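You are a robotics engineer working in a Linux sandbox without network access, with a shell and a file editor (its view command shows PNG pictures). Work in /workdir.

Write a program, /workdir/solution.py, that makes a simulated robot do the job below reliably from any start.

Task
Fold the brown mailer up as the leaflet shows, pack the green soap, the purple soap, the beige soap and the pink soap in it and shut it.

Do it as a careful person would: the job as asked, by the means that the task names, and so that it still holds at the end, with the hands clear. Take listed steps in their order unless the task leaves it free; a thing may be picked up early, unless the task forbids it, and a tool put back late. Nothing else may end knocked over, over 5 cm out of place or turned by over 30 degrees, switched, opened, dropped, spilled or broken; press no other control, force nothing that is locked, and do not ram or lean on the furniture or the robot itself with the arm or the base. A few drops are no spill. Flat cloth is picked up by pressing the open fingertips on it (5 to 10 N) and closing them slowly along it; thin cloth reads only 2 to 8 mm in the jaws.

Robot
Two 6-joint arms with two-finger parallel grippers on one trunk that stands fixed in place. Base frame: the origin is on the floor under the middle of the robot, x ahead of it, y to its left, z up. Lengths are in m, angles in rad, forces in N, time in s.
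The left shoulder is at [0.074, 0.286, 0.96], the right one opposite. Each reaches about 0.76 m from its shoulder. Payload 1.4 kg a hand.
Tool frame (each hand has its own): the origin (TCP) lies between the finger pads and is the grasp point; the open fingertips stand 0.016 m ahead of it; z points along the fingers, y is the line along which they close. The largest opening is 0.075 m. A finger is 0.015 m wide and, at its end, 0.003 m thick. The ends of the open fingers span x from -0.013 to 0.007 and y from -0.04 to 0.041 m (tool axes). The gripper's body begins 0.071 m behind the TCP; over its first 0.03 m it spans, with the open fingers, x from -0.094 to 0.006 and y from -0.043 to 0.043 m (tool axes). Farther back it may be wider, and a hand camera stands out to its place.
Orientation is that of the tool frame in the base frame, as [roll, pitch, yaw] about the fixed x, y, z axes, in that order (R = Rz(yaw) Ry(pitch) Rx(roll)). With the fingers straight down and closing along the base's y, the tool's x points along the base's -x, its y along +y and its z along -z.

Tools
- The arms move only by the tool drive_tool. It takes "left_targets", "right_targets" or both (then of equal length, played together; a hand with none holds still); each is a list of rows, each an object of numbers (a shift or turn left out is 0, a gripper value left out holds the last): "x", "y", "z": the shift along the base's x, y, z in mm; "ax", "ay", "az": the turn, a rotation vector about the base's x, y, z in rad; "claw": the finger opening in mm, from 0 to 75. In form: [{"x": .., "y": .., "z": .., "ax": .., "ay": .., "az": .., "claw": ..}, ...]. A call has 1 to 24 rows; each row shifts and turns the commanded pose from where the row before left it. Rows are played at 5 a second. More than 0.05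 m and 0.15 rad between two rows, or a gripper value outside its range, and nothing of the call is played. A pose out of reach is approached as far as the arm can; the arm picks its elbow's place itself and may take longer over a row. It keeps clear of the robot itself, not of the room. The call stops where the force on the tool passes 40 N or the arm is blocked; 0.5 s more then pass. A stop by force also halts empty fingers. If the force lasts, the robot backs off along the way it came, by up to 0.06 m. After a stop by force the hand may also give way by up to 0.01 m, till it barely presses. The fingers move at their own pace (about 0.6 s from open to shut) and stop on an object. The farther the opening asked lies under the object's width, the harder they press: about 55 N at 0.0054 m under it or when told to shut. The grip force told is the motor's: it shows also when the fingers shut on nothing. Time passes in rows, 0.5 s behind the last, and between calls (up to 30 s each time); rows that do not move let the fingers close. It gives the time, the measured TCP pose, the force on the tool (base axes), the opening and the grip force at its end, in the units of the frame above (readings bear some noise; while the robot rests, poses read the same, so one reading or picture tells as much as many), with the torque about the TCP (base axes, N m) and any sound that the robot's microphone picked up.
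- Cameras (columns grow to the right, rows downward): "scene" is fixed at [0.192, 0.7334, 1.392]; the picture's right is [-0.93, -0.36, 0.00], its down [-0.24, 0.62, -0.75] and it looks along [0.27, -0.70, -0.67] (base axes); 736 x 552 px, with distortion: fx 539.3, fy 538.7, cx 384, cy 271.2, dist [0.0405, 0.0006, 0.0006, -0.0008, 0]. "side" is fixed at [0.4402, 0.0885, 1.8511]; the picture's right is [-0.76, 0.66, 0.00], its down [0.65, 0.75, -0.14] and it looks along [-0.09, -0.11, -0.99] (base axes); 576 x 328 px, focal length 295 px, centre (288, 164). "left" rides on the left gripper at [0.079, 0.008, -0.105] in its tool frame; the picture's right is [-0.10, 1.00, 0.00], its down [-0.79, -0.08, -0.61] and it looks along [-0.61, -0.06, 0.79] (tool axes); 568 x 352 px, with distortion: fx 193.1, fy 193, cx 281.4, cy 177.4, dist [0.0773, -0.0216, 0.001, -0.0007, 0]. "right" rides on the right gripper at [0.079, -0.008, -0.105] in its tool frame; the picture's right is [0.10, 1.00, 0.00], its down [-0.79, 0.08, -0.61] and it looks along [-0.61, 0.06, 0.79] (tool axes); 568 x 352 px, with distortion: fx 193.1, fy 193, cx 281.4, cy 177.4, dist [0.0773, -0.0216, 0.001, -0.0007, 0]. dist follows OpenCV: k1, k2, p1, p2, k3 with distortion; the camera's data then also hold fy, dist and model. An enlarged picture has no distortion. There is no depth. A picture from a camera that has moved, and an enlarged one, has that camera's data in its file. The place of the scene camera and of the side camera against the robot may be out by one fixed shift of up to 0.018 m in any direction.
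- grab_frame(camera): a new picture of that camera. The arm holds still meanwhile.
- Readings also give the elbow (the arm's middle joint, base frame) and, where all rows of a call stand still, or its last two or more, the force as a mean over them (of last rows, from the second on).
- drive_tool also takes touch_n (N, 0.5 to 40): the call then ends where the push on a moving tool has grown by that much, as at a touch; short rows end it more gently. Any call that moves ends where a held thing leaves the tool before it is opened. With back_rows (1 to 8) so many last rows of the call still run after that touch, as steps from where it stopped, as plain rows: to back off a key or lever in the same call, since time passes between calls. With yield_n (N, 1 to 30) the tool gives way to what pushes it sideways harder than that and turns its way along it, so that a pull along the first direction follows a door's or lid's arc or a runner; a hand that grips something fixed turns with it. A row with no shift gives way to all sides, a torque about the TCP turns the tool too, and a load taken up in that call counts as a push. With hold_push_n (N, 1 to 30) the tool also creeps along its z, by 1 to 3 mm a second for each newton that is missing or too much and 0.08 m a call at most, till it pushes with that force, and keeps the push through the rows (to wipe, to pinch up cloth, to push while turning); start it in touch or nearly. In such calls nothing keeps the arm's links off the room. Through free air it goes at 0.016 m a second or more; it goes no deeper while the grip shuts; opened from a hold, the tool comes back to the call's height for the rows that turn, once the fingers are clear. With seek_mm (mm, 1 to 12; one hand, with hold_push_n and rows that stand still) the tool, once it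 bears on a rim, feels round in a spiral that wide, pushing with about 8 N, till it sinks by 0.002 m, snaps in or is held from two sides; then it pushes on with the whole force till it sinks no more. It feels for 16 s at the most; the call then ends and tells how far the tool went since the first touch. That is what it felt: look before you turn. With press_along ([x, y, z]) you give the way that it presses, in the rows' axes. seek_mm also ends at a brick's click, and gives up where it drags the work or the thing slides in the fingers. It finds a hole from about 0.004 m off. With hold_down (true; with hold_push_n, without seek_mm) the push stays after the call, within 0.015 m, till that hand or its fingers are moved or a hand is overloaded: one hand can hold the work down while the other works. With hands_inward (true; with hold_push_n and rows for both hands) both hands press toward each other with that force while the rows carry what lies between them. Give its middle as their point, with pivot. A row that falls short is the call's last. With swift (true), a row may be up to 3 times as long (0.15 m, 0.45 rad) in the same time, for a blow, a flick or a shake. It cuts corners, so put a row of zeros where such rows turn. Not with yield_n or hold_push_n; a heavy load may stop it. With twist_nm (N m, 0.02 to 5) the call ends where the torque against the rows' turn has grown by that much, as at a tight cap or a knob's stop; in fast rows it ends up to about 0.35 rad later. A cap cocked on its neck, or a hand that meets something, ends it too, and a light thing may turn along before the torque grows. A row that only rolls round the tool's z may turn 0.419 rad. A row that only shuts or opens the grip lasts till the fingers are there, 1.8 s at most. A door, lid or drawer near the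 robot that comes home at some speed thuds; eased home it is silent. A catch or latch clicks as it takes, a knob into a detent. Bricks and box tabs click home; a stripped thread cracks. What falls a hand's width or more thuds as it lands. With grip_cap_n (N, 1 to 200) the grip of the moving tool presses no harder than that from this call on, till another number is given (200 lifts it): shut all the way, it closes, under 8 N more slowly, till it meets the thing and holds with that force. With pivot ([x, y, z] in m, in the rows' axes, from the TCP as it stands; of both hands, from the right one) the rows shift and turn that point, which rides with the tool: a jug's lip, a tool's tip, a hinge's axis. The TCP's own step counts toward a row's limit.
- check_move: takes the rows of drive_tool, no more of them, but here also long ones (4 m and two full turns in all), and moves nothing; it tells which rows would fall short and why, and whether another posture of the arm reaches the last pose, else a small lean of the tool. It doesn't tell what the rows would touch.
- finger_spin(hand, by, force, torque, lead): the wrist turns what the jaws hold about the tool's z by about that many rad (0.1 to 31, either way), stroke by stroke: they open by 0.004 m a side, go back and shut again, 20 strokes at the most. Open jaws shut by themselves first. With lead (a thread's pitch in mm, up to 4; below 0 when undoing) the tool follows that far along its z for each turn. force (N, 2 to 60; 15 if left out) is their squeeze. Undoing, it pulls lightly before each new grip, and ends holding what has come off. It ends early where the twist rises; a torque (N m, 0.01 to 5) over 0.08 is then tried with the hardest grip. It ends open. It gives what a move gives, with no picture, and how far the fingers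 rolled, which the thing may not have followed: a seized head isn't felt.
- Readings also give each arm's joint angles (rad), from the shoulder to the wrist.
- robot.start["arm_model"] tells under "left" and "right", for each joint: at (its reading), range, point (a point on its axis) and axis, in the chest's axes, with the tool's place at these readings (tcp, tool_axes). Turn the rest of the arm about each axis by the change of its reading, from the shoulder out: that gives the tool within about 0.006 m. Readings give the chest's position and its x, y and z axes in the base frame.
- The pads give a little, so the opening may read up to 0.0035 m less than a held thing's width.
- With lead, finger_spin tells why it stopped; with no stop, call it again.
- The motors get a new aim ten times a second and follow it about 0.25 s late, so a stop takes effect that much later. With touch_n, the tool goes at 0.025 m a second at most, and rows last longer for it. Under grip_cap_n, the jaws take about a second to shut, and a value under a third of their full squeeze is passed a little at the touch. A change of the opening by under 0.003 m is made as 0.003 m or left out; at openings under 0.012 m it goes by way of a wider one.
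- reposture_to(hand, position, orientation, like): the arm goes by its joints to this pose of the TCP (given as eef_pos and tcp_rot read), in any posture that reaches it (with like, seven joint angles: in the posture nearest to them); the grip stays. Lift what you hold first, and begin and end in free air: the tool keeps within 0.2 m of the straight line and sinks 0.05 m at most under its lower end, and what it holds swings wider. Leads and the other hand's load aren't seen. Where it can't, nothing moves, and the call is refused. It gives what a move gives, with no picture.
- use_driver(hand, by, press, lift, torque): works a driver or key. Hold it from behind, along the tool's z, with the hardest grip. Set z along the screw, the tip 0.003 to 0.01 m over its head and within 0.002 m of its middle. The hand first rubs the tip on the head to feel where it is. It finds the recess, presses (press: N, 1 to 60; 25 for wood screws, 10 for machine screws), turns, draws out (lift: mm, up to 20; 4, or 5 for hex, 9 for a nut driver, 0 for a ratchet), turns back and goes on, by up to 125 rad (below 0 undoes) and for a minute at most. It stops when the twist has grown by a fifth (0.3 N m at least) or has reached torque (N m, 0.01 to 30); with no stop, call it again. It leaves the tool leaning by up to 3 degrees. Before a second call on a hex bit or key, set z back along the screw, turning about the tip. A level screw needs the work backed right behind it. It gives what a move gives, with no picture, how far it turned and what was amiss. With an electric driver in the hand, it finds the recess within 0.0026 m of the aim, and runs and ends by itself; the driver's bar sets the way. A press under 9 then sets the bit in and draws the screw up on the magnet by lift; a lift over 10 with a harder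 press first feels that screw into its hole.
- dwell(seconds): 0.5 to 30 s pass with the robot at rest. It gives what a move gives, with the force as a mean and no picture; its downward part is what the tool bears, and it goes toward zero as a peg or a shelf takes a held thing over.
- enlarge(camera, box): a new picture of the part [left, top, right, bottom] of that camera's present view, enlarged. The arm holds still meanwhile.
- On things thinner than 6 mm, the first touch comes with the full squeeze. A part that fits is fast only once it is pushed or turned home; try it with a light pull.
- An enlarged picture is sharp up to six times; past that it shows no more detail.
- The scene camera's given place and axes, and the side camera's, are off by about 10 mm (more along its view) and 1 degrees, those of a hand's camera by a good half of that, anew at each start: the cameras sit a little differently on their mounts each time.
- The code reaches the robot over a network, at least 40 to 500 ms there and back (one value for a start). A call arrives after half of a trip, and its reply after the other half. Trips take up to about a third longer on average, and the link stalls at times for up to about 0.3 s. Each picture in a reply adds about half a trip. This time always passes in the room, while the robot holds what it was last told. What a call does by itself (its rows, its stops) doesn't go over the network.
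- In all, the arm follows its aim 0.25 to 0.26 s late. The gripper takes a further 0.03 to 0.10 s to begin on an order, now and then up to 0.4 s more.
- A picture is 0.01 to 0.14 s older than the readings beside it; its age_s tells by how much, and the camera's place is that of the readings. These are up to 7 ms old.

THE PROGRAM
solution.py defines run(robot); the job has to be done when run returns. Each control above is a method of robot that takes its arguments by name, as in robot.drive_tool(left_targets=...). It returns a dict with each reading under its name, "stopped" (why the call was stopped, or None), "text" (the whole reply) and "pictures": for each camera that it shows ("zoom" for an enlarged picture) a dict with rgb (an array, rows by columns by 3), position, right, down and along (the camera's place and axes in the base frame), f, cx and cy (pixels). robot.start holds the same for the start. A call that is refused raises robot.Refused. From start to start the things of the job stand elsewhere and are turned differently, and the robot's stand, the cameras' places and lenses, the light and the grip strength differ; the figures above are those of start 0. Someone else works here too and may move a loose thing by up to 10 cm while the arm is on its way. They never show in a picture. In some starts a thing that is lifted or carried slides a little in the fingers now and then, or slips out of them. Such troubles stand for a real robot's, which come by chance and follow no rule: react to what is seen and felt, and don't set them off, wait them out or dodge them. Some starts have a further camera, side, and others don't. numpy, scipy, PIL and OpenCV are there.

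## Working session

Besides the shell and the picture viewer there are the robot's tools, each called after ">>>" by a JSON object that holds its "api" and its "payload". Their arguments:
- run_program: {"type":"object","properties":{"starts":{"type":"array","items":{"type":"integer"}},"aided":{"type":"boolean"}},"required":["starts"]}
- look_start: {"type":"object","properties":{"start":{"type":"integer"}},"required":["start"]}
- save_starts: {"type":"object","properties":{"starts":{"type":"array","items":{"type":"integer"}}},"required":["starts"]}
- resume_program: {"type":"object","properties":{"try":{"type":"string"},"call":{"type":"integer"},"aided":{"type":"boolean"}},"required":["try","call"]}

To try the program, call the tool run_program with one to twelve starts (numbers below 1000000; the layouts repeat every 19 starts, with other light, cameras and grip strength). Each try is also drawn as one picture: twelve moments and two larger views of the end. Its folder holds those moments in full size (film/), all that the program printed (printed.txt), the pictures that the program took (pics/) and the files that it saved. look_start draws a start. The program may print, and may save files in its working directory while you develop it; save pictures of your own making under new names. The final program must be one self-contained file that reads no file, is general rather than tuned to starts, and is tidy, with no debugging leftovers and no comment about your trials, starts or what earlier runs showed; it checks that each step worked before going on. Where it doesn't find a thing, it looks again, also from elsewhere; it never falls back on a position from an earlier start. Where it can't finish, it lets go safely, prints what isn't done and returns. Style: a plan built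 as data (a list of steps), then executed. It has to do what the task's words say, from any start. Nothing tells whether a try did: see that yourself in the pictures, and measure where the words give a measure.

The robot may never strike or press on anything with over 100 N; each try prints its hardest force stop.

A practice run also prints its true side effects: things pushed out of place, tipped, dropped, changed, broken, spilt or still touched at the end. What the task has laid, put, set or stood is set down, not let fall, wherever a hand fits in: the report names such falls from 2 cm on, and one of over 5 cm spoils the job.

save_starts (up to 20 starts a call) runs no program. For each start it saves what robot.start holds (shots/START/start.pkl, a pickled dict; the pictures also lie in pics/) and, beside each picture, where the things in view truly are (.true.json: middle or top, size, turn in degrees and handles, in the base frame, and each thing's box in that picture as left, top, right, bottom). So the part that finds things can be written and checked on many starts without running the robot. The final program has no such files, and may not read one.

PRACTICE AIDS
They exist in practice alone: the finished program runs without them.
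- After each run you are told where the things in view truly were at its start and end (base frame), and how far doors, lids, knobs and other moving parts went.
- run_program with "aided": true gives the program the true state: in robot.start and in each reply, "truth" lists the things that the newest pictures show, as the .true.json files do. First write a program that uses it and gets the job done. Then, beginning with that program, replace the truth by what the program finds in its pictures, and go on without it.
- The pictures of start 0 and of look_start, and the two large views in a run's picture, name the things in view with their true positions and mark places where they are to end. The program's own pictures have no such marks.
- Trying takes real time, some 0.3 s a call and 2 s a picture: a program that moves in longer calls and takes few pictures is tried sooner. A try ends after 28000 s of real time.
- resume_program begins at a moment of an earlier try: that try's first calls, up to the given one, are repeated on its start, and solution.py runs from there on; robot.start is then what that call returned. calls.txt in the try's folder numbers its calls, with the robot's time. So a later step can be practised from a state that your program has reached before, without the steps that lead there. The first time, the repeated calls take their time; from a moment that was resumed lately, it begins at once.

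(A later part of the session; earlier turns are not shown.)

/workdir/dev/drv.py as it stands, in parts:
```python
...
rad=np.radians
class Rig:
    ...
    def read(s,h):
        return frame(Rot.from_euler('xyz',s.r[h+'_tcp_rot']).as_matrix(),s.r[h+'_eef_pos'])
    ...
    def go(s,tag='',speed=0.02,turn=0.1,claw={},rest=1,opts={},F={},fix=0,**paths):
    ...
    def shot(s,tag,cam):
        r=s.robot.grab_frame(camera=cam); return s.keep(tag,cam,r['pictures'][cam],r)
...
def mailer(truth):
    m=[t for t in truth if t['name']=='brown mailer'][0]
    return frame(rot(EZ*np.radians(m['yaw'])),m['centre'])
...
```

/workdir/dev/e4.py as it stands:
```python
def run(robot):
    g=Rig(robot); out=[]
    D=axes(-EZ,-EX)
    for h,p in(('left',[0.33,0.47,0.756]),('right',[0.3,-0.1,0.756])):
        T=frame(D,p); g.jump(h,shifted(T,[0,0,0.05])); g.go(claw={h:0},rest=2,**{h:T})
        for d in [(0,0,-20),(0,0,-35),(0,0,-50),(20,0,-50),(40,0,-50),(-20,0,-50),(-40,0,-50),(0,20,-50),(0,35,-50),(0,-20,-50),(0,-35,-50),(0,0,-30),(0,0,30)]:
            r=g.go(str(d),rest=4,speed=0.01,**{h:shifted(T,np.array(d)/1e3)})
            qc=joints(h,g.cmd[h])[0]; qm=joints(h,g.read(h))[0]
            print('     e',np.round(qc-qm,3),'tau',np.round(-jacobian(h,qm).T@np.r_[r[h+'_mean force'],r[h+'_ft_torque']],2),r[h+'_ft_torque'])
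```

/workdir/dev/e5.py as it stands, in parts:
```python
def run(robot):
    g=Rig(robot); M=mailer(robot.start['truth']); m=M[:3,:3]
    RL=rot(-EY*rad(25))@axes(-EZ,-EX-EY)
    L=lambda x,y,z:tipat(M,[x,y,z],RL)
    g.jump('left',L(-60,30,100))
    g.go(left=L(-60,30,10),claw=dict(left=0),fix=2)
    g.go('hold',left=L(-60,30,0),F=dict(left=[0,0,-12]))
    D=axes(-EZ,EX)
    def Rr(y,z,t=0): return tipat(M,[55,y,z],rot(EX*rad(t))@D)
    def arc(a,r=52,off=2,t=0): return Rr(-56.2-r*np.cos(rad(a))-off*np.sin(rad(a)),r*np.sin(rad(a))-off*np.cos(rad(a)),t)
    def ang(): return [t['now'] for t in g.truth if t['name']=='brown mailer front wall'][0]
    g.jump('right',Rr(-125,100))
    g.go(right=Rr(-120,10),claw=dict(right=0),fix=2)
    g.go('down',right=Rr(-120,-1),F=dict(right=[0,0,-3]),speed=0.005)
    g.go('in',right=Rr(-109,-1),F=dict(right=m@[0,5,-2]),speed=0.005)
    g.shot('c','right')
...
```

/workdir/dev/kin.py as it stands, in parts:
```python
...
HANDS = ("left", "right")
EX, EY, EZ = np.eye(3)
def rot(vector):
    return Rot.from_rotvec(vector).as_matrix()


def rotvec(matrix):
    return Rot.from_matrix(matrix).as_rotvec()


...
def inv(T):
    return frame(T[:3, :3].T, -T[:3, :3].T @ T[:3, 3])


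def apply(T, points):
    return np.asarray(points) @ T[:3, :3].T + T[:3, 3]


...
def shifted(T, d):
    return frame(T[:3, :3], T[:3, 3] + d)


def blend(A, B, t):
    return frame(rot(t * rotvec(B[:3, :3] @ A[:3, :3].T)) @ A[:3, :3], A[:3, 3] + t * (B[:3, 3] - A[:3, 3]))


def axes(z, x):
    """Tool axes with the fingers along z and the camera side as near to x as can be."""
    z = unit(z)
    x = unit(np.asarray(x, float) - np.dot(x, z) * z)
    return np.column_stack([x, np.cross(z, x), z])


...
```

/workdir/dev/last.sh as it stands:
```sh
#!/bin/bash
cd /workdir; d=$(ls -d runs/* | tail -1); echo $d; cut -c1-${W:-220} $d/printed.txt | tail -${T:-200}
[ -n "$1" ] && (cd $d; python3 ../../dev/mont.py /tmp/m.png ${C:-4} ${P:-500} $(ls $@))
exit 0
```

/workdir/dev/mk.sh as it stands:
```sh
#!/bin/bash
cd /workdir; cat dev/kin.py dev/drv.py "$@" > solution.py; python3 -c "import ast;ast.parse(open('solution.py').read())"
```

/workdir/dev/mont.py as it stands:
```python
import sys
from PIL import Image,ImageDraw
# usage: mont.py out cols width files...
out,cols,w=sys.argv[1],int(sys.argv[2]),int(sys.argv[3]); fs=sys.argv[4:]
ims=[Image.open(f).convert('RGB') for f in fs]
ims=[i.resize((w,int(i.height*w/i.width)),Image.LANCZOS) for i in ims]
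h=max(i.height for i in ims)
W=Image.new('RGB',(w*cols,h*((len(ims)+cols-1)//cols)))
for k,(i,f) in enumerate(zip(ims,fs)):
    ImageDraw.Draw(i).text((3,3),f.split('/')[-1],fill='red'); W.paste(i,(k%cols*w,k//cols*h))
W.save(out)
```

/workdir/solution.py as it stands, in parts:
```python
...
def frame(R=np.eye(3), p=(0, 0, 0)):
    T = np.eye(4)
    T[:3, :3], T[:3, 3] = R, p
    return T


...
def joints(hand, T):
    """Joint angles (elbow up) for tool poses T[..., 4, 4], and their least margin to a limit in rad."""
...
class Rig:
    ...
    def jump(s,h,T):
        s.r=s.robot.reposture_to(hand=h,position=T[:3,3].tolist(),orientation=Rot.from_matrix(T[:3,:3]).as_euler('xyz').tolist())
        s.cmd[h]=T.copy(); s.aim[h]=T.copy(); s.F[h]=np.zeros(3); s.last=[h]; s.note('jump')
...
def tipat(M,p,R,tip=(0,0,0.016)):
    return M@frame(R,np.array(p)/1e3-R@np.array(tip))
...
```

View /tmp/m.png

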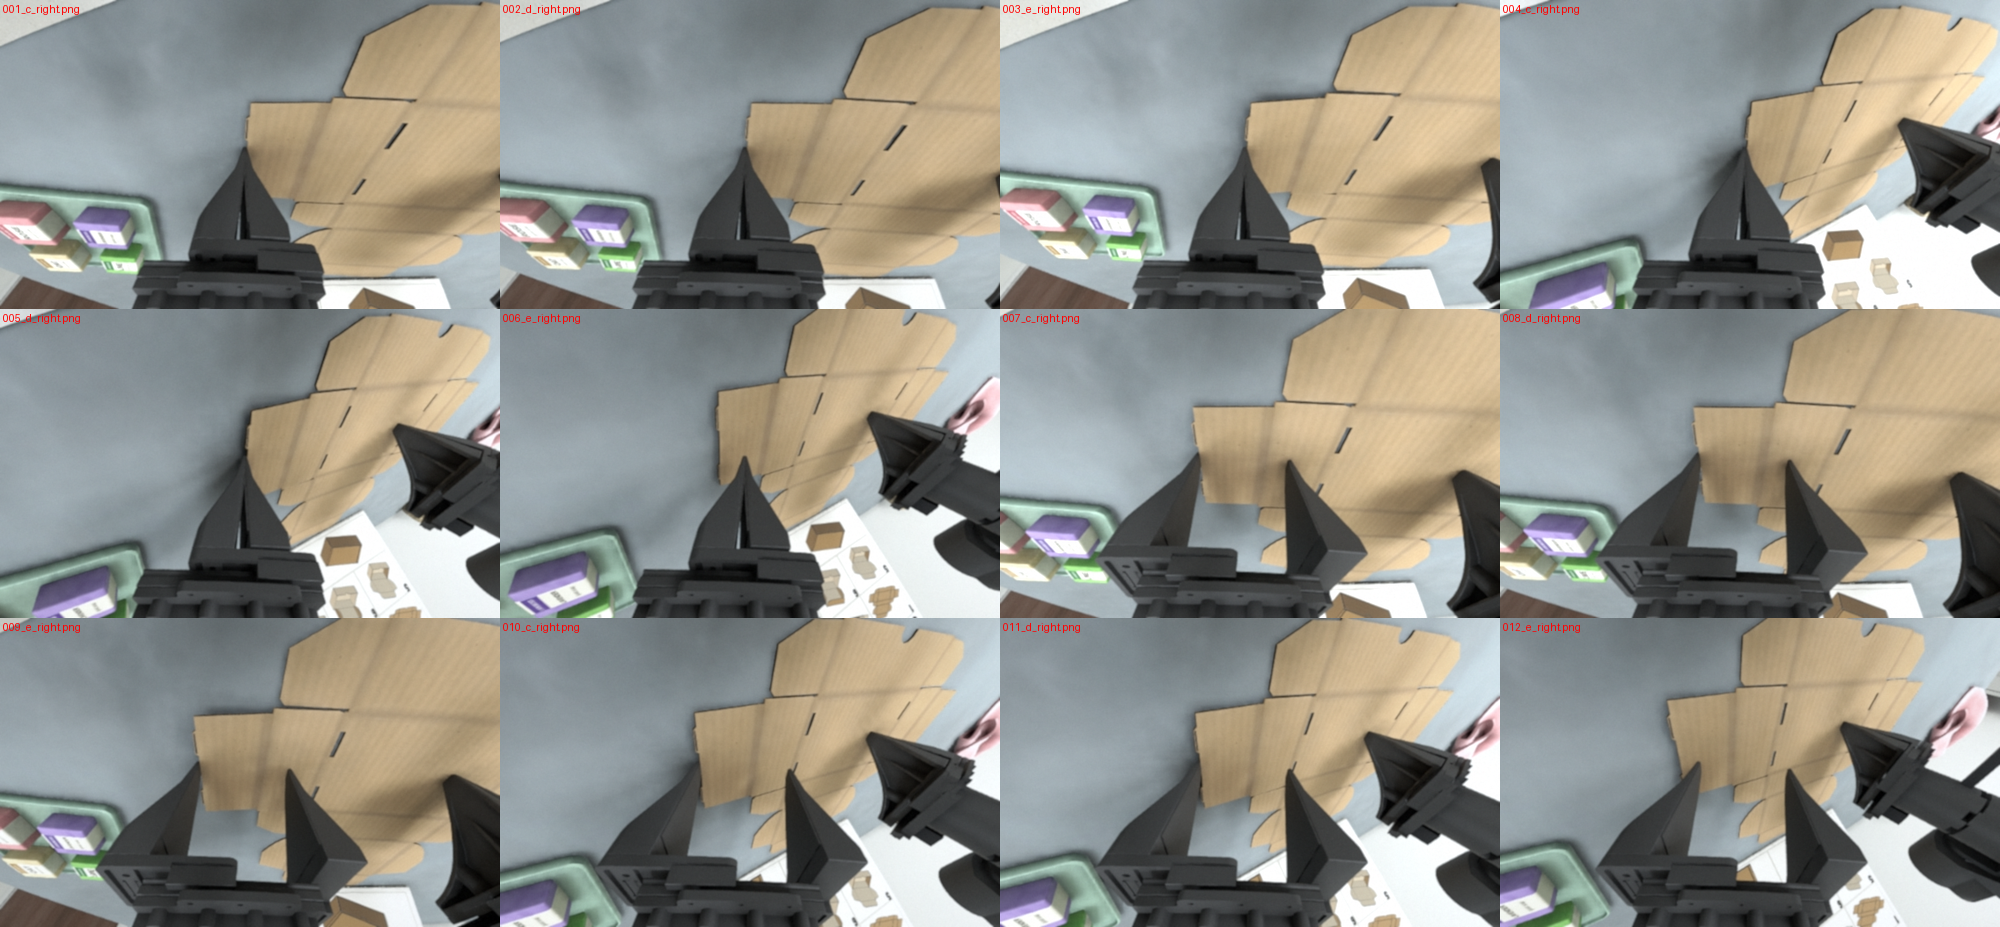

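```bash
cd /workdir; sed -i 's/^cd \/workdir; d=/rm -f \/tmp\/m.png; cd \/workdir; d=/' dev/last.sh; python3 - <<'E'
s=open('dev/e5.py').read()
s=s.replace("'left'","'TMP'").replace("left=","TMP=").replace("'right'","'left'").replace("right=","left=").replace("TMP","right")
s=s.replace("RL=rot(-EY*rad(25))@axes(-EZ,-EX-EY)","RL=rot(EY*rad(35))@axes(-EZ,-EY)").replace("-60,30","60,30").replace("D=axes(-EZ,EX)","D=axes(-EZ,-EX)").replace("[55,y,z]","[-50,y,z]")
open('dev/e5.py','w').write(s)
E
dev/mk.sh dev/e5.py
```

```text
(no output)
```

>>> {"api": "run_program", "payload": {"starts": [11], "aided": true}}

```text
start 11: the program crashed; ended at 0 s after 1 calls; force stops 0; side effects: none; picture: runs/010_start11/film.png
truly, at the start (base frame, m): brown mailer middle [0.373, 0.154, 0.741], turned -109.0 degrees; green soap middle [0.428, -0.239, 0.754], turned 149.0 degrees; brown mailer inside top [0.377, 0.152, 0.742], turned -109.0 degrees; purple soap middle [0.358, -0.204, 0.754], turned 152.0 degrees; beige soap middle [0.396, -0.303, 0.754], turned 155.0 degrees; pink soap middle [0.326, -0.269, 0.754], turned 158.0 degrees; green soap tray middle [0.377, -0.254, 0.745], turned 154.0 degrees; brown mailer right front ear middle [0.261, 0.077, 0.741], turned to -0.0 degrees (shut 90.0, open 0.0); brown mailer right wall top middle [0.327, 0.019, 0.741], turned to 0.0 degrees (shut 90.0, open 0.0); brown mailer right inner wall middle [0.318, -0.008, 0.741], turned to 0.0 degrees (shut 90.0, open 0.0); brown mailer right outer wall middle [0.337, 0.046, 0.741], turned to -0.0 degrees (shut 90.0, open 0.0); brown mailer right back ear middle [0.415, 0.024, 0.741], turned to 0.0 degrees (shut 90.0, open 0.0); brown mailer front wall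 middle [0.295, 0.18, 0.741], turned to 0.0 degrees (shut 90.0, open 0.0); brown mailer back wall middle [0.451, 0.127, 0.741], turned to -0.0 degrees (shut 90.0, open 0.0); brown mailer right lid wing middle [0.498, 0.009, 0.741], turned to 0.0 degrees (shut 90.0, open 0.0); brown mailer left front ear middle [0.332, 0.283, 0.741], turned to -0.0 degrees (shut 90.0, open 0.0)
truly, at the end (base frame, m): brown mailer middle [0.373, 0.154, 0.741], turned -109.0 degrees; green soap middle [0.428, -0.239, 0.754], turned 149.0 degrees; brown mailer inside top [0.377, 0.152, 0.742], turned -109.0 degrees; purple soap middle [0.358, -0.204, 0.754], turned 152.0 degrees; beige soap middle [0.396, -0.303, 0.754], turned 155.0 degrees; pink soap middle [0.326, -0.269, 0.754], turned 158.0 degrees; green soap tray middle [0.377, -0.254, 0.745], turned 154.0 degrees; brown mailer right front ear middle [0.261, 0.077, 0.741], turned to -0.0 degrees (shut 90.0, open 0.0); brown mailer right wall top middle [0.327, 0.019, 0.741], turned to 0.0 degrees (shut 90.0, open 0.0); brown mailer right inner wall middle [0.318, -0.008, 0.741], turned to 0.0 degrees (shut 90.0, open 0.0); brown mailer right outer wall middle [0.337, 0.046, 0.741], turned to -0.0 degrees (shut 90.0, open 0.0); brown mailer right back ear middle [0.415, 0.024, 0.741], turned to 0.0 degrees (shut 90.0, open 0.0); brown mailer front wall middle [0.295, 0.18, 0.741], turned to 0.0 degrees (shut 90.0, open 0.0); brown mailer back wall middle [0.451, 0.127, 0.741], turned to -0.0 degrees (shut 90.0, open 0.0); brown mailer right lid wing middle [0.498, 0.009, 0.741], turned to 0.0 degrees (shut 90.0, open 0.0); brown mailer left front ear middle [0.332, 0.283, 0.741], turned to -0.0 degrees (shut 90.0, open 0.0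)
truly, parts that move: brown mailer right front ear turns from 90 (shut) to 0 (open) degrees: -0 at the start, -0 to -0 on the way, -0 at the end; brown mailer right wall top turns from 90 (shut) to 0 (open) degrees: 0 at the start, 0 to 0 on the way, 0 at the end; brown mailer right inner wall turns from 90 (shut) to 0 (open) degrees: 0 at the start, 0 to 0 on the way, 0 at the end; brown mailer right outer wall turns from 90 (shut) to 0 (open) degrees: -0 at the start, -0 to -0 on the way, -0 at the end; brown mailer right back ear turns from 90 (shut) to 0 (open) degrees: 0 at the start, 0 to 0 on the way, 0 at the end; brown mailer front wall turns from 90 (shut) to 0 (open) degrees: 0 at the start, 0 to 0 on the way, 0 at the end; brown mailer back wall turns from 90 (shut) to 0 (open) degrees: -0 at the start, -0 to -0 on the way, -0 at the end; brown mailer right lid wing turns from 90 (shut) to 0 (open) degrees: 0 at the start, 0 to 0 on the way, 0 at the end
Traceback (most recent call last):
  File "solution.py", line 212, in run
    g.jump('right',L(60,30,100))
    ~~~~~~^^^^^^^^^^^^^^^^^^^^^^
  File "solution.py", line 127, in jump
    s.r=s.robot.reposture_to(hand=h,position=T[:3,3].tolist(),orientation=Rot.from_matrix(T[:3,:3]).as_euler('xyz').tolist())
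        ~~~~~~~~~~~~~~~~~~~~^^^^^^^^^^^^^^^^^^^^^^^^^^^^^^^^^^^^^^^^^^^^^^^^^^^^^^^^^^^^^^^^^^^^^^^^^^^^^^^^^^^^^^^^^^^^^^^^^
Refused: it found no way there; nothing moved
```

```bash
cd /workdir; dev/last.sh '0*.png' | head -16
```

```text
runs/010_start11
Traceback (most recent call last):
  File "solution.py", line 212, in run
    g.jump('right',L(60,30,100))
    ~~~~~~^^^^^^^^^^^^^^^^^^^^^^
  File "solution.py", line 127, in jump
    s.r=s.robot.reposture_to(hand=h,position=T[:3,3].tolist(),orientation=Rot.from_matrix(T[:3,:3]).as_euler('xyz').tolist())
        ~~~~~~~~~~~~~~~~~~~~^^^^^^^^^^^^^^^^^^^^^^^^^^^^^^^^^^^^^^^^^^^^^^^^^^^^^^^^^^^^^^^^^^^^^^^^^^^^^^^^^^^^^^^^^^^^^^^^^
Traceback (most recent call last):
  File "/workdir/runs/010_start11/../../dev/mont.py", line 7, in <module>
    h=max(i.height for i in ims)
ValueError: max() iterable argument is empty
```

```bash
cd /workdir; python3 - <<'E'
s=open('dev/e5.py').read()
s=s.replace("    g.jump('right',L(60,30,100))","    g.jump('left',tipat(M,[-50,-125,100],axes(-EZ,-EX)))\n    g.jump('right',L(60,30,100))").replace("    g.jump('left',Rr(-125,100))\n","")
open('dev/e5.py','w').write(s)
E
dev/mk.sh dev/e5.py; python3 - <<'E'
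exec(open('/workdir/solution.py').read())
M=frame(rot(EZ*rad(-109)),[.373,.154,.741])
print(joints('right',tipat(M,[60,30,100],rot(EY*rad(35))@axes(-EZ,-EY))),joints('left',tipat(M,[-50,-125,100],axes(-EZ,-EX))),joints('left',tipat(M,[-50,-125,0],rot(EX*rad(25))@axes(-EZ,-EX))))
E
```

```text
(array([0.69441092, 0.60647909, 1.71431703, 0.28122378, 0.30180172,
       1.11006994]), np.float64(0.9489300617433511)) (array([-0.46871319, -0.06790366,  2.40233982,  0.8071565 ,  0.        ,
        1.4336957 ]), np.float64(0.6253043015157873)) (array([-0.54158998,  0.16233173,  3.01487042, -0.46349603,  0.08820395,
        1.37999468]), np.float64(0.03912957765885006))
```

>>> {"api": "run_program", "payload": {"starts": [11], "aided": true}}

```text
start 11: the program ran to its end; ended at 146 s after 43 calls; force stops 0; side effects: sampler is still touched; picture: runs/011_start11/film.png
truly, at the start (base frame, m): brown mailer middle [0.373, 0.154, 0.741], turned -109.0 degrees; green soap middle [0.428, -0.239, 0.754], turned 149.0 degrees; brown mailer inside top [0.377, 0.152, 0.742], turned -109.0 degrees; purple soap middle [0.358, -0.204, 0.754], turned 152.0 degrees; beige soap middle [0.396, -0.303, 0.754], turned 155.0 degrees; pink soap middle [0.326, -0.269, 0.754], turned 158.0 degrees; green soap tray middle [0.377, -0.254, 0.745], turned 154.0 degrees; brown mailer right front ear middle [0.261, 0.077, 0.741], turned to -0.0 degrees (shut 90.0, open 0.0); brown mailer right wall top middle [0.327, 0.019, 0.741], turned to 0.0 degrees (shut 90.0, open 0.0); brown mailer right inner wall middle [0.318, -0.008, 0.741], turned to 0.0 degrees (shut 90.0, open 0.0); brown mailer right outer wall middle [0.337, 0.046, 0.741], turned to -0.0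 degrees (shut 90.0, open 0.0); brown mailer right back ear middle [0.415, 0.024, 0.741], turned to 0.0 degrees (shut 90.0, open 0.0); brown mailer front wall middle [0.295, 0.18, 0.741], turned to 0.0 degrees (shut 90.0, open 0.0); brown mailer back wall middle [0.451, 0.127, 0.741], turned to -0.0 degrees (shut 90.0, open 0.0); brown mailer right lid wing middle [0.498, 0.009, 0.741], turned to 0.0 degrees (shut 90.0, open 0.0); brown mailer left front ear middle [0.332, 0.283, 0.741], turned to -0.0 degrees (shut 90.0, open 0.0)
truly, at the end (base frame, m): brown mailer middle [0.376, 0.154, 0.741], turned -110.0 degrees; green soap middle [0.428, -0.239, 0.754], turned 149.0 degrees; brown mailer inside top [0.379, 0.153, 0.742], turned -110.0 degrees; purple soap middle [0.358, -0.204, 0.754], turned 152.0 degrees; beige soap middle [0.396, -0.303, 0.754], turned 155.0 degrees; pink soap middle [0.326, -0.269, 0.754], turned 158.0 degrees; brown mailer right outer wall middle [0.337, 0.047, 0.741], turned to 0.0 degrees (shut 90.0, open 0.0); brown mailer front wall middle [0.298, 0.182, 0.741], turned to 0.0 degrees (shut 90.0, open 0.0); brown mailer left front ear middle [0.336, 0.284, 0.741], turned to 0.0 degrees (shut 90.0, open 0.0); brown mailer right back ear middle [0.415, 0.024, 0.741], turned to 0.0 degrees (shut 90.0, open 0.0); brown mailer right wall top middle [0.327, 0.02, 0.741], turned to -0.0 degrees (shut 90.0, open 0.0); brown mailer back wall middle [0.453, 0.126, 0.741], turned to 0.0 degrees (shut 90.0, open 0.0); brown mailer right inner wall middle [0.318, -0.007, 0.741], turned to 0.0 degrees (shut 90.0, open 0.0); brown mailer right front ear middle [0.263, 0.079, 0.741], turned to 0.0 degrees (shut 90.0, open 0.0); brown mailer left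 outer wall middle [0.414, 0.261, 0.741], turned to 0.0 degrees (shut 90.0, open 0.0); brown mailer right lid wing middle [0.498, 0.007, 0.741], turned to 0.0 degrees (shut 90.0, open 0.0)
truly, parts that move: brown mailer right front ear turns from 90 (shut) to 0 (open) degrees: -0 at the start, -0 to -0 on the way, 0 at the end; brown mailer right wall top turns from 90 (shut) to 0 (open) degrees: 0 at the start, 0 to 0 on the way, -0 at the end; brown mailer right inner wall turns from 90 (shut) to 0 (open) degrees: 0 at the start, 0 to 0 on the way, 0 at the end; brown mailer right outer wall turns from 90 (shut) to 0 (open) degrees: -0 at the start, -0 to -0 on the way, 0 at the end; brown mailer right back ear turns from 90 (shut) to 0 (open) degrees: 0 at the start, 0 to 0 on the way, 0 at the end; brown mailer front wall turns from 90 (shut) to 0 (open) degrees: 0 at the start, 0 to 0.1 on the way, 0 at the end; brown mailer back wall turns from 90 (shut) to 0 (open) degrees: -0 at the start, -0 to -0 on the way, 0 at the end; brown mailer right lid wing turns from 90 (shut) to 0 (open) degrees: 0 at the start, 0 to 0 on the way, 0 at the end
.2 -5.6] w0.0 [0.375, 0.153, 0.741] -110.0 0
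[up] t=17.7 l: e[ 33.4 -16.1   6.1] a[-3.  -6.9 -0.9] F[-1.7 -0.5  5.1] w0.0 [0.375, 0.153, 0.741] -110.0 0
[up] t=19.6 l: e[ 24.5 -11.7   4.4] a[-2.4 -5.3 -0.9] F[-1.9 -0.6  5.6] w0.0 [0.375, 0.153, 0.741] -110.0 0
[up] t=21.3 l: e[16.  -8.2  2.8] a[-1.5 -3.3 -0.4] F[-1.2 -0.5  4.1] w0.0 [0.375, 0.153, 0.741] -110.0 0
[up] t=23.5 l: e[ 7.7 -4.   0.5] a[-0.7 -1.4 -0.2] F[-1.3 -0.8  4.7] w0.0 [0.375, 0.153, 0.741] -110.0 0
[back] t=25.0 l: e[-0.7  1.4 -1.2] a[-0.1  0.1 -0.2] F[-0.8 -2.   4.8] w0.0 [0.375, 0.153, 0.741] -110.0 0
[pre] t=27.5 l: e[-4.3  3.9 -0.5] a[ 1.1  2.4 -0.1] F[-2.  -1.6 10.4] w0.0 [0.375, 0.153, 0.741] -110.0 0
[arc] t=30.2 l: e[ 0.3 -1.   0.4] a[ 0.4  1.2 -0.1] F[ 3.1  0.4 -7.7] w0.0 [0.375, 0.153, 0.741] -110.0 0
[rel] t=32.6 l: e[-5.2  3.5 -1.9] a[ 1.1  2.4 -0.1] F[ 1.7 -0.6  1.3] w0.0 [0.375, 0.153, 0.741] -110.0 0
[dwell] t=38.3 l: e[-5.   3.2 -1.9] a[ 1.1  2.3 -0.2] F[ 1.7 -0.5  1.1] w0.0 [0.375, 0.153, 0.741] -110.0 0
[pre] t=39.8 l: e[-3.   3.   0.3] a[ 1.   2.1 -0.1] F[-6.  -2.4 18.4] w0.0 [0.375, 0.153, 0.741] -110.0 0
[arc] t=43.1 l: e[-0.1 -0.4  0.4] a[ 0.5  1.1 -0. ] F[ 2.   0.3 -6.2] w0.0 [0.375, 0.153, 0.741] -110.0 0
[rel] t=46.1 l: e[-4.5  2.8 -0.9] a[0.8 2.3 0.1] F[ 2.3 -0.4  0.4] w0.0 [0.375, 0.153, 0.741] -110.0 0
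[dwell] t=51.9 l: e[-4.1  2.3 -1.2] a[ 0.8  2.  -0. ] F[ 2.3 -0.3 -0.2] w0.0 [0.375, 0.154, 0.741] -110.0 0
[pre] t=53.4 l: e[-3.2  3.   0.1] a[ 0.6  2.1 -0. ] F[-8.9 -2.6 24.5] w0.0 [0.375, 0.154, 0.741] -110.0 0
[arc] t=58.4 l: e[ 5.2 -3.7  1.8] a[-0.1  0.2 -0.1] F[ 2.  -0.3  0.6] w0.0 [0.375, 0.154, 0.741] -110.0 0
[rel] t=62.0 l: e[-3.8  3.4 -1.9] a[ 0.9  2.4 -0. ] F[-0.2 -1.   5.7] w0.0 [0.375, 0.154, 0.741] -110.0 0
[dwell] t=67.7 l: e[-3.4  3.  -1.9] a[ 0.9  2.2 -0. ] F[-0.3 -0.9  5.5] w0.0 [0.375, 0.154, 0.741] -110.0 0
[pre] t=69.2 l: e[-2.2  2.9  0.2] a[ 0.7  1.9 -0.1] F[-10.4  -2.8  26.6] w0.0 [0.375, 0.154, 0.741] -110.0 0
[arc] t=74.8 l: e[ 6.  -3.6  2.7] a[-0.2 -0.5 -0.2] F[ 2.3 -0.5  0.3] w0.0 [0.375, 0.154, 0.741] -110.0 0
[rel] t=79.0 l: e[-4.4  3.1 -1.8] a[ 1.   2.4 -0.2] F[ 0.9 -0.7  3.3] w0.0 [0.375, 0.154, 0.741] -110.0 0
[dwell] t=84.7 l: e[-3.9  2.6 -1.7] a[ 0.9  2.1 -0.1] F[ 1.  -0.5  2.4] w0.0 [0.375, 0.154, 0.741] -110.0 0
[dwell] t=115.3 l: e[-6.1  3.3 -3.1] a[ 1.1  2.3 -0.1] F[ 1.4 -0.4  1.3] w0.0 [0.376, 0.154, 0.741] -110.0 0
[dwell] t=146.1 l: e[-7.1  3.9 -3.8] a[ 1.2  2.5 -0.1] F[ 1.  -0.5  2.5] w0.0 [0.376, 0.154, 0.741] -110.0 0
```

```bash
cd /workdir; dev/last.sh '0*.png' | head -16
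```

```text
runs/011_start11
[jump] t=1.6 l: e[-8.7  4.7  0.7] a[2.  1.9 3.9] F[ 2.3 -0.  -5.8] w75.0 [0.373, 0.154, 0.741] -109.0 0
[jump] t=2.9 r: e[-13.6  -8.2  -3.1] a[-4.2 -0.3  3.7] F[2.1 1.7 3.5] w75.0 [0.373, 0.154, 0.741] -109.0 0
[] t=7.0 r: e[0.1 0.1 0.5] a[-0.1 -0.1  0.1] F[-0.5 -0.8  0.5] w0.0 [0.373, 0.154, 0.741] -109.0 0
[hold] t=8.6 r: e[-6.5 -7.8 -5.2] a[-1.1  1.8 -0.2] F[  0.6   1.6 -12.4] w0.0 [0.373, 0.154, 0.741] -109.0 0
[] t=12.7 l: e[-2.5  1.  -1.1] a[ 0.1  0.4 -0. ] F[-0.6  0.4 -3.1] w0.0 [0.373, 0.154, 0.741] -109.0 0
[down] t=14.3 l: e[-7.2  1.9 -1.7] a[ 0.2  1.4 -0. ] F[  1.8   1.5 -13.4] w0.0 [0.373, 0.154, 0.741] -109.0 0
[in] t=15.8 l: e[ 31.6 -15.3   6.6] a[-2.6 -6.2 -1.3] F[ 2.6  1.2 -5.6] w0.0 [0.375, 0.153, 0.741] -110.0 0
[up] t=17.7 l: e[ 33.4 -16.1   6.1] a[-3.  -6.9 -0.9] F[-1.7 -0.5  5.1] w0.0 [0.375, 0.153, 0.741] -110.0 0
[up] t=19.6 l: e[ 24.5 -11.7   4.4] a[-2.4 -5.3 -0.9] F[-1.9 -0.6  5.6] w0.0 [0.375, 0.153, 0.741] -110.0 0
[up] t=21.3 l: e[16.  -8.2  2.8] a[-1.5 -3.3 -0.4] F[-1.2 -0.5  4.1] w0.0 [0.375, 0.153, 0.741] -110.0 0
[up] t=23.5 l: e[ 7.7 -4.   0.5] a[-0.7 -1.4 -0.2] F[-1.3 -0.8  4.7] w0.0 [0.375, 0.153, 0.741] -110.0 0
[back] t=25.0 l: e[-0.7  1.4 -1.2] a[-0.1  0.1 -0.2] F[-0.8 -2.   4.8] w0.0 [0.375, 0.153, 0.741] -110.0 0
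[pre] t=27.5 l: e[-4.3  3.9 -0.5] a[ 1.1  2.4 -0.1] F[-2.  -1.6 10.4] w0.0 [0.375, 0.153, 0.741] -110.0 0
[arc] t=30.2 l: e[ 0.3 -1.   0.4] a[ 0.4  1.2 -0.1] F[ 3.1  0.4 -7.7] w0.0 [0.375, 0.153, 0.741] -110.0 0
[rel] t=32.6 l: e[-5.2  3.5 -1.9] a[ 1.1  2.4 -0.1] F[ 1.7 -0.6  1.3] w0.0 [0.375, 0.153, 0.741] -110.0 0
```

```bash
cd /workdir; cat > /tmp/a.py <<'E'
import sys,pickle,cv2; sys.path.insert(0,'/workdir/dev')
from kin import *
from PIL import Image
np.set_printoptions(precision=4,suppress=True,linewidth=200)
ims=[]
for s in range(19):
    d=pickle.load(open(f'shots/{s}/start.pkl','rb'))
    for h in HANDS:
        c=d['pictures'][h]; T=frame(Rot.from_euler('xyz',d[h+'_tcp_rot']).as_matrix(),d[h+'_eef_pos'])
        C=inv(T)@frame(np.column_stack([c['right'],c['down'],c['along']]),c['position'])
        if s<4: print(s,h,C[:3,3],rotvec(C[:3,:3]),c['f'],c['cx'],c['cy'],c['fy'],c['dist'])
        if s<6: ims.append(c['rgb'][130:352,90:480])
Image.fromarray(np.vstack([np.hstack(ims[i*4:i*4+4]) for i in range(3)])).save('/tmp/m.png')
E
python3 /tmp/a.py
```

```text
0 left [ 0.0789  0.008  -0.1041] [-0.4954 -0.5473  1.6005] 193.1 281.4 177.4 193.0 [ 0.0773 -0.0216  0.001  -0.0007  0.    ]
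0 right [ 0.0802 -0.0072 -0.1045] [-0.532  -0.4831  1.4148] 193.1 281.4 177.4 193.0 [ 0.0773 -0.0216  0.001  -0.0007  0.    ]
1 left [ 0.0824  0.0079 -0.1022] [-0.4984 -0.5499  1.6012] 193.1 281.4 177.4 193.0 [ 0.0773 -0.0216  0.001  -0.0007  0.    ]
1 right [ 0.0795 -0.0086 -0.1045] [-0.5348 -0.4865  1.4163] 193.1 281.4 177.4 193.0 [ 0.0773 -0.0216  0.001  -0.0007  0.    ]
2 left [ 0.0786  0.0081 -0.1041] [-0.4949 -0.5491  1.6014] 193.1 281.4 177.4 193.0 [ 0.0773 -0.0216  0.001  -0.0007  0.    ]
2 right [ 0.0792 -0.0064 -0.1047] [-0.5326 -0.4844  1.4152] 193.1 281.4 177.4 193.0 [ 0.0773 -0.0216  0.001  -0.0007  0.    ]
3 left [ 0.0795  0.0075 -0.1045] [-0.4959 -0.5502  1.6017] 193.1 281.4 177.4 193.0 [ 0.0773 -0.0216  0.001  -0.0007  0.    ]
3 right [ 0.0788 -0.0087 -0.1041] [-0.5339 -0.4861  1.4144] 193.1 281.4 177.4 193.0 [ 0.0773 -0.0216  0.001  -0.0007  0.    ]
```

View /tmp/m.png

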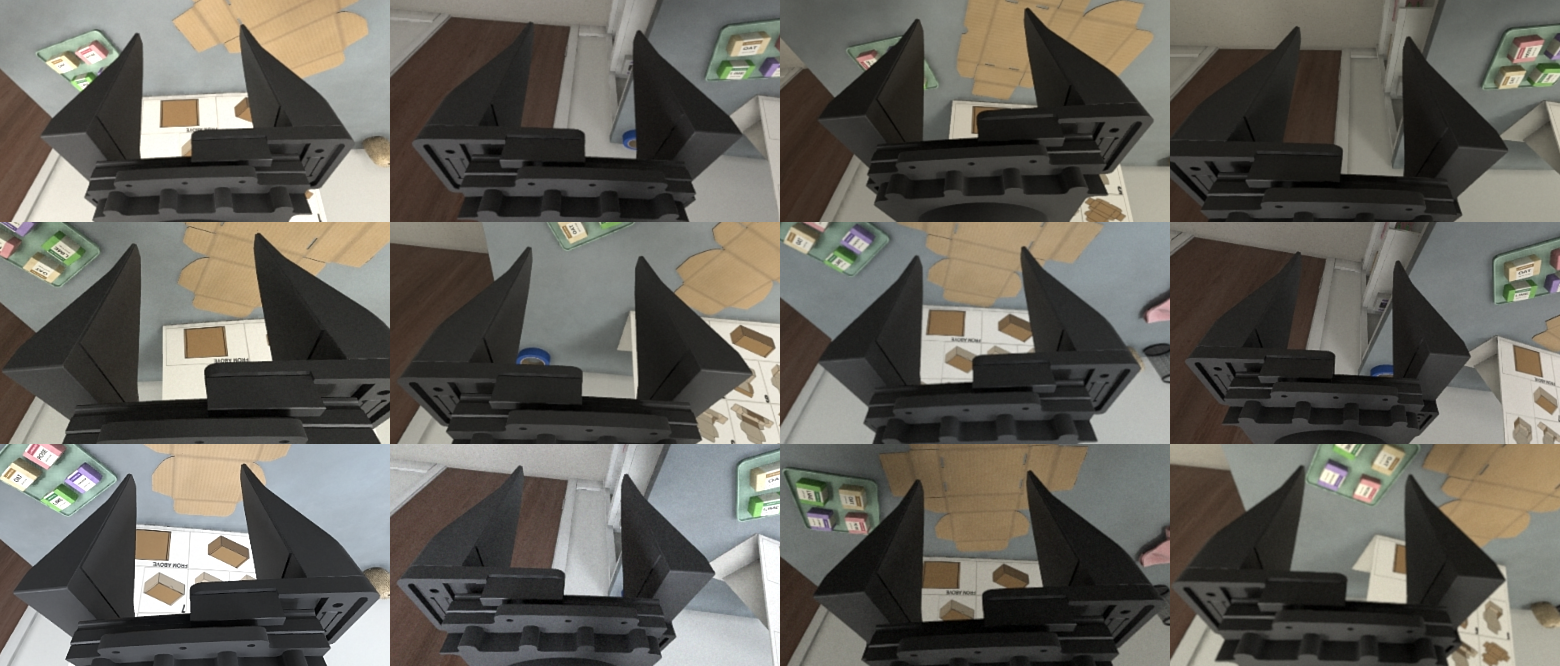

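```bash
cd /workdir; cat > dev/e6.py <<'E'
def run(robot):
    g=Rig(robot); M=mailer(robot.start['truth']); rng=np.random.default_rng(1)
    g.note=lambda t=None:None
    D=axes(-EZ,-EX)
    park={'left':frame(D,[0.33,0.42,0.93]),'right':frame(D,[0.33,-0.42,0.93])}
    for h in HANDS: g.jump(h,park[h])
    for h in HANDS:
        g.jump(h,frame(rot(-EY*0.3)@D,[0.40,0.1,0.84]) if h=='left' else frame(rot(-EY*0.3)@D,[0.40,0.0,0.84]))
        for w in (75,50,25,0):
            g.go(claw={h:w},rest=4,**{h:g.aim[h]}); g.shot(f'w{w}',h)
        for i in range(16):
            while 1:
                R=rot(np.r_[rng.uniform(-1,1,2)*0.6,0])@rot(EZ*rng.uniform(-1.6,1.6))@D
                p=np.array([rng.uniform(-.15,.15),rng.uniform(-.08,.15),rng.uniform(.03,.1)]) if i<13 else np.array([rng.uniform(-.06,.08),rng.uniform(-.04,.04),0.03])
                T=frame(R,apply(M,p)-R@[0,0,0.016]); cam=apply(T,[.079,0,-.105])
                if all(joints(h,blend(g.aim[h],T,t))[1]>0.12 for t in np.linspace(0.1,1,10)) and cam[2]>0.81 and cam[0]>0.22 and apply(T,[-0.09,0,-0.05])[2]>0.795 and np.dot(apply(M,[0,0.03,0])-cam,T[:3,:3]@[-.6,0,.8])>0.1: break
            g.go(**{h:T},speed=0.04,turn=0.13,rest=2); g.shot('free',h)
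            if i>=13:
                T0=shifted(T,[0,0,-0.03])
                for f in (3,10,20,3):
                    g.go(**{h:T0},F={h:[0,0,-f]},rest=3); g.shot(f'press{f}',h)
                g.go(**{h:T},F={h:[0,0,0]})
        g.go(**{h:shifted(g.aim[h],[0,0,0.08])})
        g.jump(h,park[h])
E
dev/mk.sh dev/e6.py
```

```text
(no output)
```

>>> {"api": "run_program", "payload": {"starts": [11,2,16], "aided": true}}

```text
start 11: the program ran to its end; ended at 218 s after 144 calls; force stops 0; side effects: none; picture: runs/012_start11/film.png
truly, at the start (base frame, m): brown mailer middle [0.373, 0.154, 0.741], turned -109.0 degrees; green soap middle [0.428, -0.239, 0.754], turned 149.0 degrees; brown mailer inside top [0.377, 0.152, 0.742], turned -109.0 degrees; purple soap middle [0.358, -0.204, 0.754], turned 152.0 degrees; beige soap middle [0.396, -0.303, 0.754], turned 155.0 degrees; pink soap middle [0.326, -0.269, 0.754], turned 158.0 degrees; green soap tray middle [0.377, -0.254, 0.745], turned 154.0 degrees; brown mailer right front ear middle [0.261, 0.077, 0.741], turned to -0.0 degrees (shut 90.0, open 0.0); brown mailer right wall top middle [0.327, 0.019, 0.741], turned to 0.0 degrees (shut 90.0, open 0.0); brown mailer right inner wall middle [0.318, -0.008, 0.741], turned to 0.0 degrees (shut 90.0, open 0.0); brown mailer right outer wall middle [0.337, 0.046, 0.741], turned to -0.0 degrees (shut 90.0, open 0.0); brown mailer right back ear middle [0.415, 0.024, 0.741], turned to 0.0 degrees (shut 90.0, open 0.0); brown mailer front wall middle [0.295, 0.18, 0.741], turned to 0.0 degrees (shut 90.0, open 0.0); brown mailer back wall middle [0.451, 0.127, 0.741], turned to -0.0 degrees (shut 90.0, open 0.0); brown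 mailer right lid wing middle [0.498, 0.009, 0.741], turned to 0.0 degrees (shut 90.0, open 0.0); brown mailer left front ear middle [0.332, 0.283, 0.741], turned to -0.0 degrees (shut 90.0, open 0.0)
truly, at the end (base frame, m): brown mailer middle [0.379, 0.16, 0.741], turned -109.0 degrees; green soap middle [0.428, -0.239, 0.754], turned 149.0 degrees; brown mailer inside top [0.383, 0.158, 0.743], turned -109.0 degrees; purple soap middle [0.358, -0.204, 0.754], turned 152.0 degrees; beige soap middle [0.396, -0.303, 0.754], turned 155.0 degrees; pink soap middle [0.326, -0.269, 0.754], turned 158.0 degrees; brown mailer left front ear middle [0.338, 0.289, 0.741], turned to 0.0 degrees (shut 90.0, open 0.0); brown mailer left inner wall middle [0.435, 0.321, 0.741], turned to 0.0 degrees (shut 90.0, open 0.0); brown mailer left wall top middle [0.426, 0.294, 0.741], turned to 0.0 degrees (shut 90.0, open 0.0); green soap tray middle [0.377, -0.254, 0.745], turned 154.0 degrees; brown mailer left outer wall middle [0.416, 0.267, 0.741], turned to 0.0 degrees (shut 90.0, open 0.0); brown mailer front wall middle [0.301, 0.186, 0.741], turned to 0.0 degrees (shut 90.0, open 0.0); brown mailer left back ear middle [0.491, 0.236, 0.741], turned to 0.0 degrees (shut 90.0, open 0.0); brown mailer back wall middle [0.457, 0.132, 0.741], turned to -0.0 degrees (shut 90.0, open 0.0); pink face cloth middle [0.61, 0.594, 0.758], its own corners [[0.585, 0.61, 0.743], [0.484, 0.586, 0.745], [0.524, 0.569, 0.763], [0.68, 0.516, 0.743]], 36% lying open; brown mailer left lid wing middle [0.567, 0.197, 0.741], turned to 0.0 degrees (shut 90.0, open 0.0)
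truly, parts that move: brown mailer right front ear turns from 90 (shut) to 0 (open) degrees: -0 at the start, -0 to -0 on the way, 0 at the end; brown mailer right wall top turns from 90 (shut) to 0 (open) degrees: 0 at the start, 0 to 0 on the way, -0 at the end; brown mailer right inner wall turns from 90 (shut) to 0 (open) degrees: 0 at the start, 0 to 0 on the way, -0 at the end; brown mailer right outer wall turns from 90 (shut) to 0 (open) degrees: -0 at the start, -0 to -0 on the way, 0 at the end; brown mailer right back ear turns from 90 (shut) to 0 (open) degrees: 0 at the start, 0 to 0 on the way, 0 at the end; brown mailer front wall turns from 90 (shut) to 0 (open) degrees: 0 at the start, 0 to 0 on the way, 0 at the end; brown mailer back wall turns from 90 (shut) to 0 (open) degrees: -0 at the start, -0 to -0 on the way, -0 at the end; brown mailer right lid wing turns from 90 (shut) to 0 (open) degrees: 0 at the start, 0 to 0 on the way, 0 at the end

start 2: the program ran to its end; ended at 202 s after 143 calls; force stops 0; side effects: none; picture: runs/012_start2/film.png
truly, at the start (base frame, m): brown mailer middle [0.356, 0.137, 0.741], turned -114.0 degrees; green soap middle [0.367, -0.236, 0.754], turned -153.0 degrees; brown mailer inside top [0.359, 0.136, 0.742], turned -114.0 degrees; purple soap middle [0.301, -0.276, 0.754], turned -150.0 degrees; beige soap middle [0.405, -0.297, 0.754], turned -147.0 degrees; pink soap middle [0.338, -0.338, 0.754], turned -144.0 degrees; brown mailer right wall top middle [0.298, 0.007, 0.741], turned to 0.0 degrees (shut 90.0, open 0.0); brown mailer right inner wall middle [0.286, -0.019, 0.741], turned to 0.0 degrees (shut 90.0, open 0.0); brown mailer right outer wall middle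 [0.31, 0.034, 0.741], turned to -0.0 degrees (shut 90.0, open 0.0); brown mailer right front ear middle [0.237, 0.071, 0.741], turned to -0.0 degrees (shut 90.0, open 0.0); brown mailer right back ear middle [0.386, 0.005, 0.741], turned to 0.0 degrees (shut 90.0, open 0.0); brown mailer front wall middle [0.281, 0.171, 0.741], turned to 0.0 degrees (shut 90.0, open 0.0); green soap tray middle [0.353, -0.287, 0.745], turned -148.0 degrees; brown mailer back wall middle [0.431, 0.104, 0.741], turned to -0.0 degrees (shut 90.0, open 0.0); brown mailer right lid wing middle [0.468, -0.018, 0.741], turned to 0.0 degrees (shut 90.0, open 0.0); brown mailer lid middle [0.505, 0.071, 0.741], turned to -0.0 degrees (shut 90.0, open 0.0)
truly, at the end (base frame, m): brown mailer middle [0.36, 0.136, 0.741], turned -114.0 degrees; green soap middle [0.367, -0.236, 0.754], turned -153.0 degrees; brown mailer inside top [0.364, 0.134, 0.742], turned -114.0 degrees; purple soap middle [0.301, -0.276, 0.754], turned -150.0 degrees; beige soap middle [0.405, -0.297, 0.754], turned -147.0 degrees; pink soap middle [0.338, -0.338, 0.754], turned -144.0 degrees; green soap tray middle [0.353, -0.287, 0.745], turned -148.0 degrees; brown mailer left front ear middle [0.33, 0.268, 0.741], turned to 0.0 degrees (shut 90.0, open 0.0); brown mailer left inner wall middle [0.429, 0.292, 0.741], turned to -0.0 degrees (shut 90.0, open 0.0); brown mailer left wall top middle [0.418, 0.266, 0.741], turned to -0.0 degrees (shut 90.0, open 0.0); brown mailer left outer wall middle [0.406, 0.24, 0.741], turned to 0.0 degrees (shut 90.0, open 0.0); brown mailer front wall middle [0.285, 0.169, 0.741], turned to 0.0 degrees (shut 90.0, open 0.0); brown mailer left back ear middle [0.478, 0.203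, 0.741], turned to 0.0 degrees (shut 90.0, open 0.0); pink face cloth middle [0.61, 0.594, 0.758], its own corners [[0.585, 0.61, 0.743], [0.484, 0.586, 0.745], [0.524, 0.569, 0.763], [0.68, 0.516, 0.743]], 36% lying open; brown mailer back wall middle [0.436, 0.102, 0.741], turned to 0.0 degrees (shut 90.0, open 0.0); brown mailer left lid wing middle [0.551, 0.157, 0.741], turned to 0.0 degrees (shut 90.0, open 0.0)
truly, parts that move: brown mailer right wall top turns from 90 (shut) to 0 (open) degrees: 0 at the start, 0 to 0 on the way, -0 at the end; brown mailer right inner wall turns from 90 (shut) to 0 (open) degrees: 0 at the start, 0 to 0 on the way, -0 at the end; brown mailer right outer wall turns from 90 (shut) to 0 (open) degrees: -0 at the start, -0 to -0 on the way, 0 at the end; brown mailer right front ear turns from 90 (shut) to 0 (open) degrees: -0 at the start, -0 to -0 on the way, 0 at the end; brown mailer right back ear turns from 90 (shut) to 0 (open) degrees: 0 at the start, 0 to 0 on the way, 0 at the end; brown mailer front wall turns from 90 (shut) to 0 (open) degrees: 0 at the start, 0 to 0 on the way, 0 at the end; brown mailer back wall turns from 90 (shut) to 0 (open) degrees: -0 at the start, -0 to -0 on the way, 0 at the end; brown mailer right lid wing turns from 90 (shut) to 0 (open) degrees: 0 at the start, 0 to 0 on the way, 0 at the end

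start 16: the program ran to its end; ended at 202 s after 142 calls; force stops 0; side effects: none; picture: runs/012_start16/film.png
truly, at the start (base frame, m): brown mailer middle [0.393, 0.167, 0.741], turned -75.0 degrees; green soap middle [0.449, -0.226, 0.754], turned -2.0 degrees; brown mailer inside top [0.397, 0.168, 0.742], turned -75.0 degrees; purple soap middle [0.527, -0.222, 0.754], turned 1.0 degrees; beige soap middle [0.446, -0.154, 0.754], turned 4.0 degrees; pink soap middle [0.524, -0.15, 0.754], turned 7.0 degrees; brown mailer right front ear middle [0.343, 0.041, 0.741], turned to -0.0 degrees (shut 90.0, open 0.0); brown mailer front wall middle [0.313, 0.146, 0.741], turned to 0.0 degrees (shut 90.0, open 0.0); brown mailer right outer wall middle [0.422, 0.058, 0.741], turned to -0.0 degrees (shut 90.0, open 0.0); brown mailer right wall top middle [0.43, 0.03, 0.741], turned to 0.0 degrees (shut 90.0, open 0.0); brown mailer left front ear middle [0.286, 0.251, 0.741], turned to -0.0 degrees (shut 90.0, open 0.0); brown mailer right inner wall middle [0.438, 0.002, 0.741], turned to 0.0 degrees (shut 90.0, open 0.0); brown mailer left outer wall middle [0.363, 0.277, 0.741], turned to -0.0 degrees (shut 90.0, open 0.0); brown mailer right back ear middle [0.499, 0.084, 0.741], turned to 0.0 degrees (shut 90.0, open 0.0); brown mailer back wall middle [0.472, 0.189, 0.741], turned to -0.0 degrees (shut 90.0, open 0.0); brown mailer left wall top middle [0.355, 0.305, 0.741], turned to 0.0 degrees (shut 90.0, open 0.0)
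truly, at the end (base frame, m): brown mailer middle [0.4, 0.165, 0.741], turned -74.0 degrees; green soap middle [0.449, -0.226, 0.754], turned -2.0 degrees; brown mailer inside top [0.404, 0.166, 0.742], turned -74.0 degrees; purple soap middle [0.527, -0.222, 0.754], turned 1.0 degrees; beige soap middle [0.446, -0.154, 0.754], turned 4.0 degrees; pink soap middle [0.524, -0.15, 0.754], turned 7.0 degrees; brown mailer left inner wall middle [0.353, 0.33, 0.741], turned to -0.0 degrees (shut 90.0, open 0.0); brown mailer left wall top middle [0.361, 0.302, 0.741], turned to -0.0 degrees (shut 90.0, open 0.0); brown mailer left outer wall middle [0.369, 0.274, 0.741], turned to 0.0 degrees (shut 90.0, open 0.0); brown mailer left back ear middle [0.448, 0.292, 0.741], turned to 0.0 degrees (shut 90.0, open 0.0); brown mailer left front ear middle [0.292, 0.248, 0.741], turned to 0.0 degrees (shut 90.0, open 0.0); brown mailer left lid wing middle [0.533, 0.303, 0.741], turned to 0.0 degrees (shut 90.0, open 0.0); brown mailer back wall middle [0.48, 0.188, 0.741], turned to 0.0 degrees (shut 90.0, open 0.0); green soap tray middle [0.486, -0.188, 0.745], turned 3.0 degrees; brown mailer front wall middle [0.321, 0.143, 0.741], turned to 0.0 degrees (shut 90.0, open 0.0); brown mailer lid middle [0.558, 0.21, 0.741], turned to -0.0 degrees (shut 90.0, open 0.0)
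truly, parts that move: brown mailer right front ear turns from 90 (shut) to 0 (open) degrees: -0 at the start, -0 to -0 on the way, 0 at the end; brown mailer front wall turns from 90 (shut) to 0 (open) degrees: 0 at the start, 0 to 0 on the way, 0 at the end; brown mailer right outer wall turns from 90 (shut) to 0 (open) degrees: -0 at the start, -0 to -0 on the way, 0 at the end; brown mailer right wall top turns from 90 (shut) to 0 (open) degrees: 0 at the start, 0 to 0 on the way, -0 at the end; brown mailer left front ear turns from 90 (shut) to 0 (open) degrees: -0 at the start, -0 to -0 on the way, 0 at the end; brown mailer right inner wall turns from 90 (shut) to 0 (open) degrees: 0 at the start, 0 to 0 on the way, -0 at the end; brown mailer left outer wall turns from 90 (shut) to 0 (open) degrees: -0 at the start, -0 to -0 on the way, 0 at the end; brown mailer right back ear turns from 90 (shut) to 0 (open) degrees: 0 at the start, 0 to 0 on the way, 0 at the end
```

```bash
cd /workdir; dev/last.sh '0*_w*.png' '00[5-8]*.png'
```

```text
runs/012_start2
```

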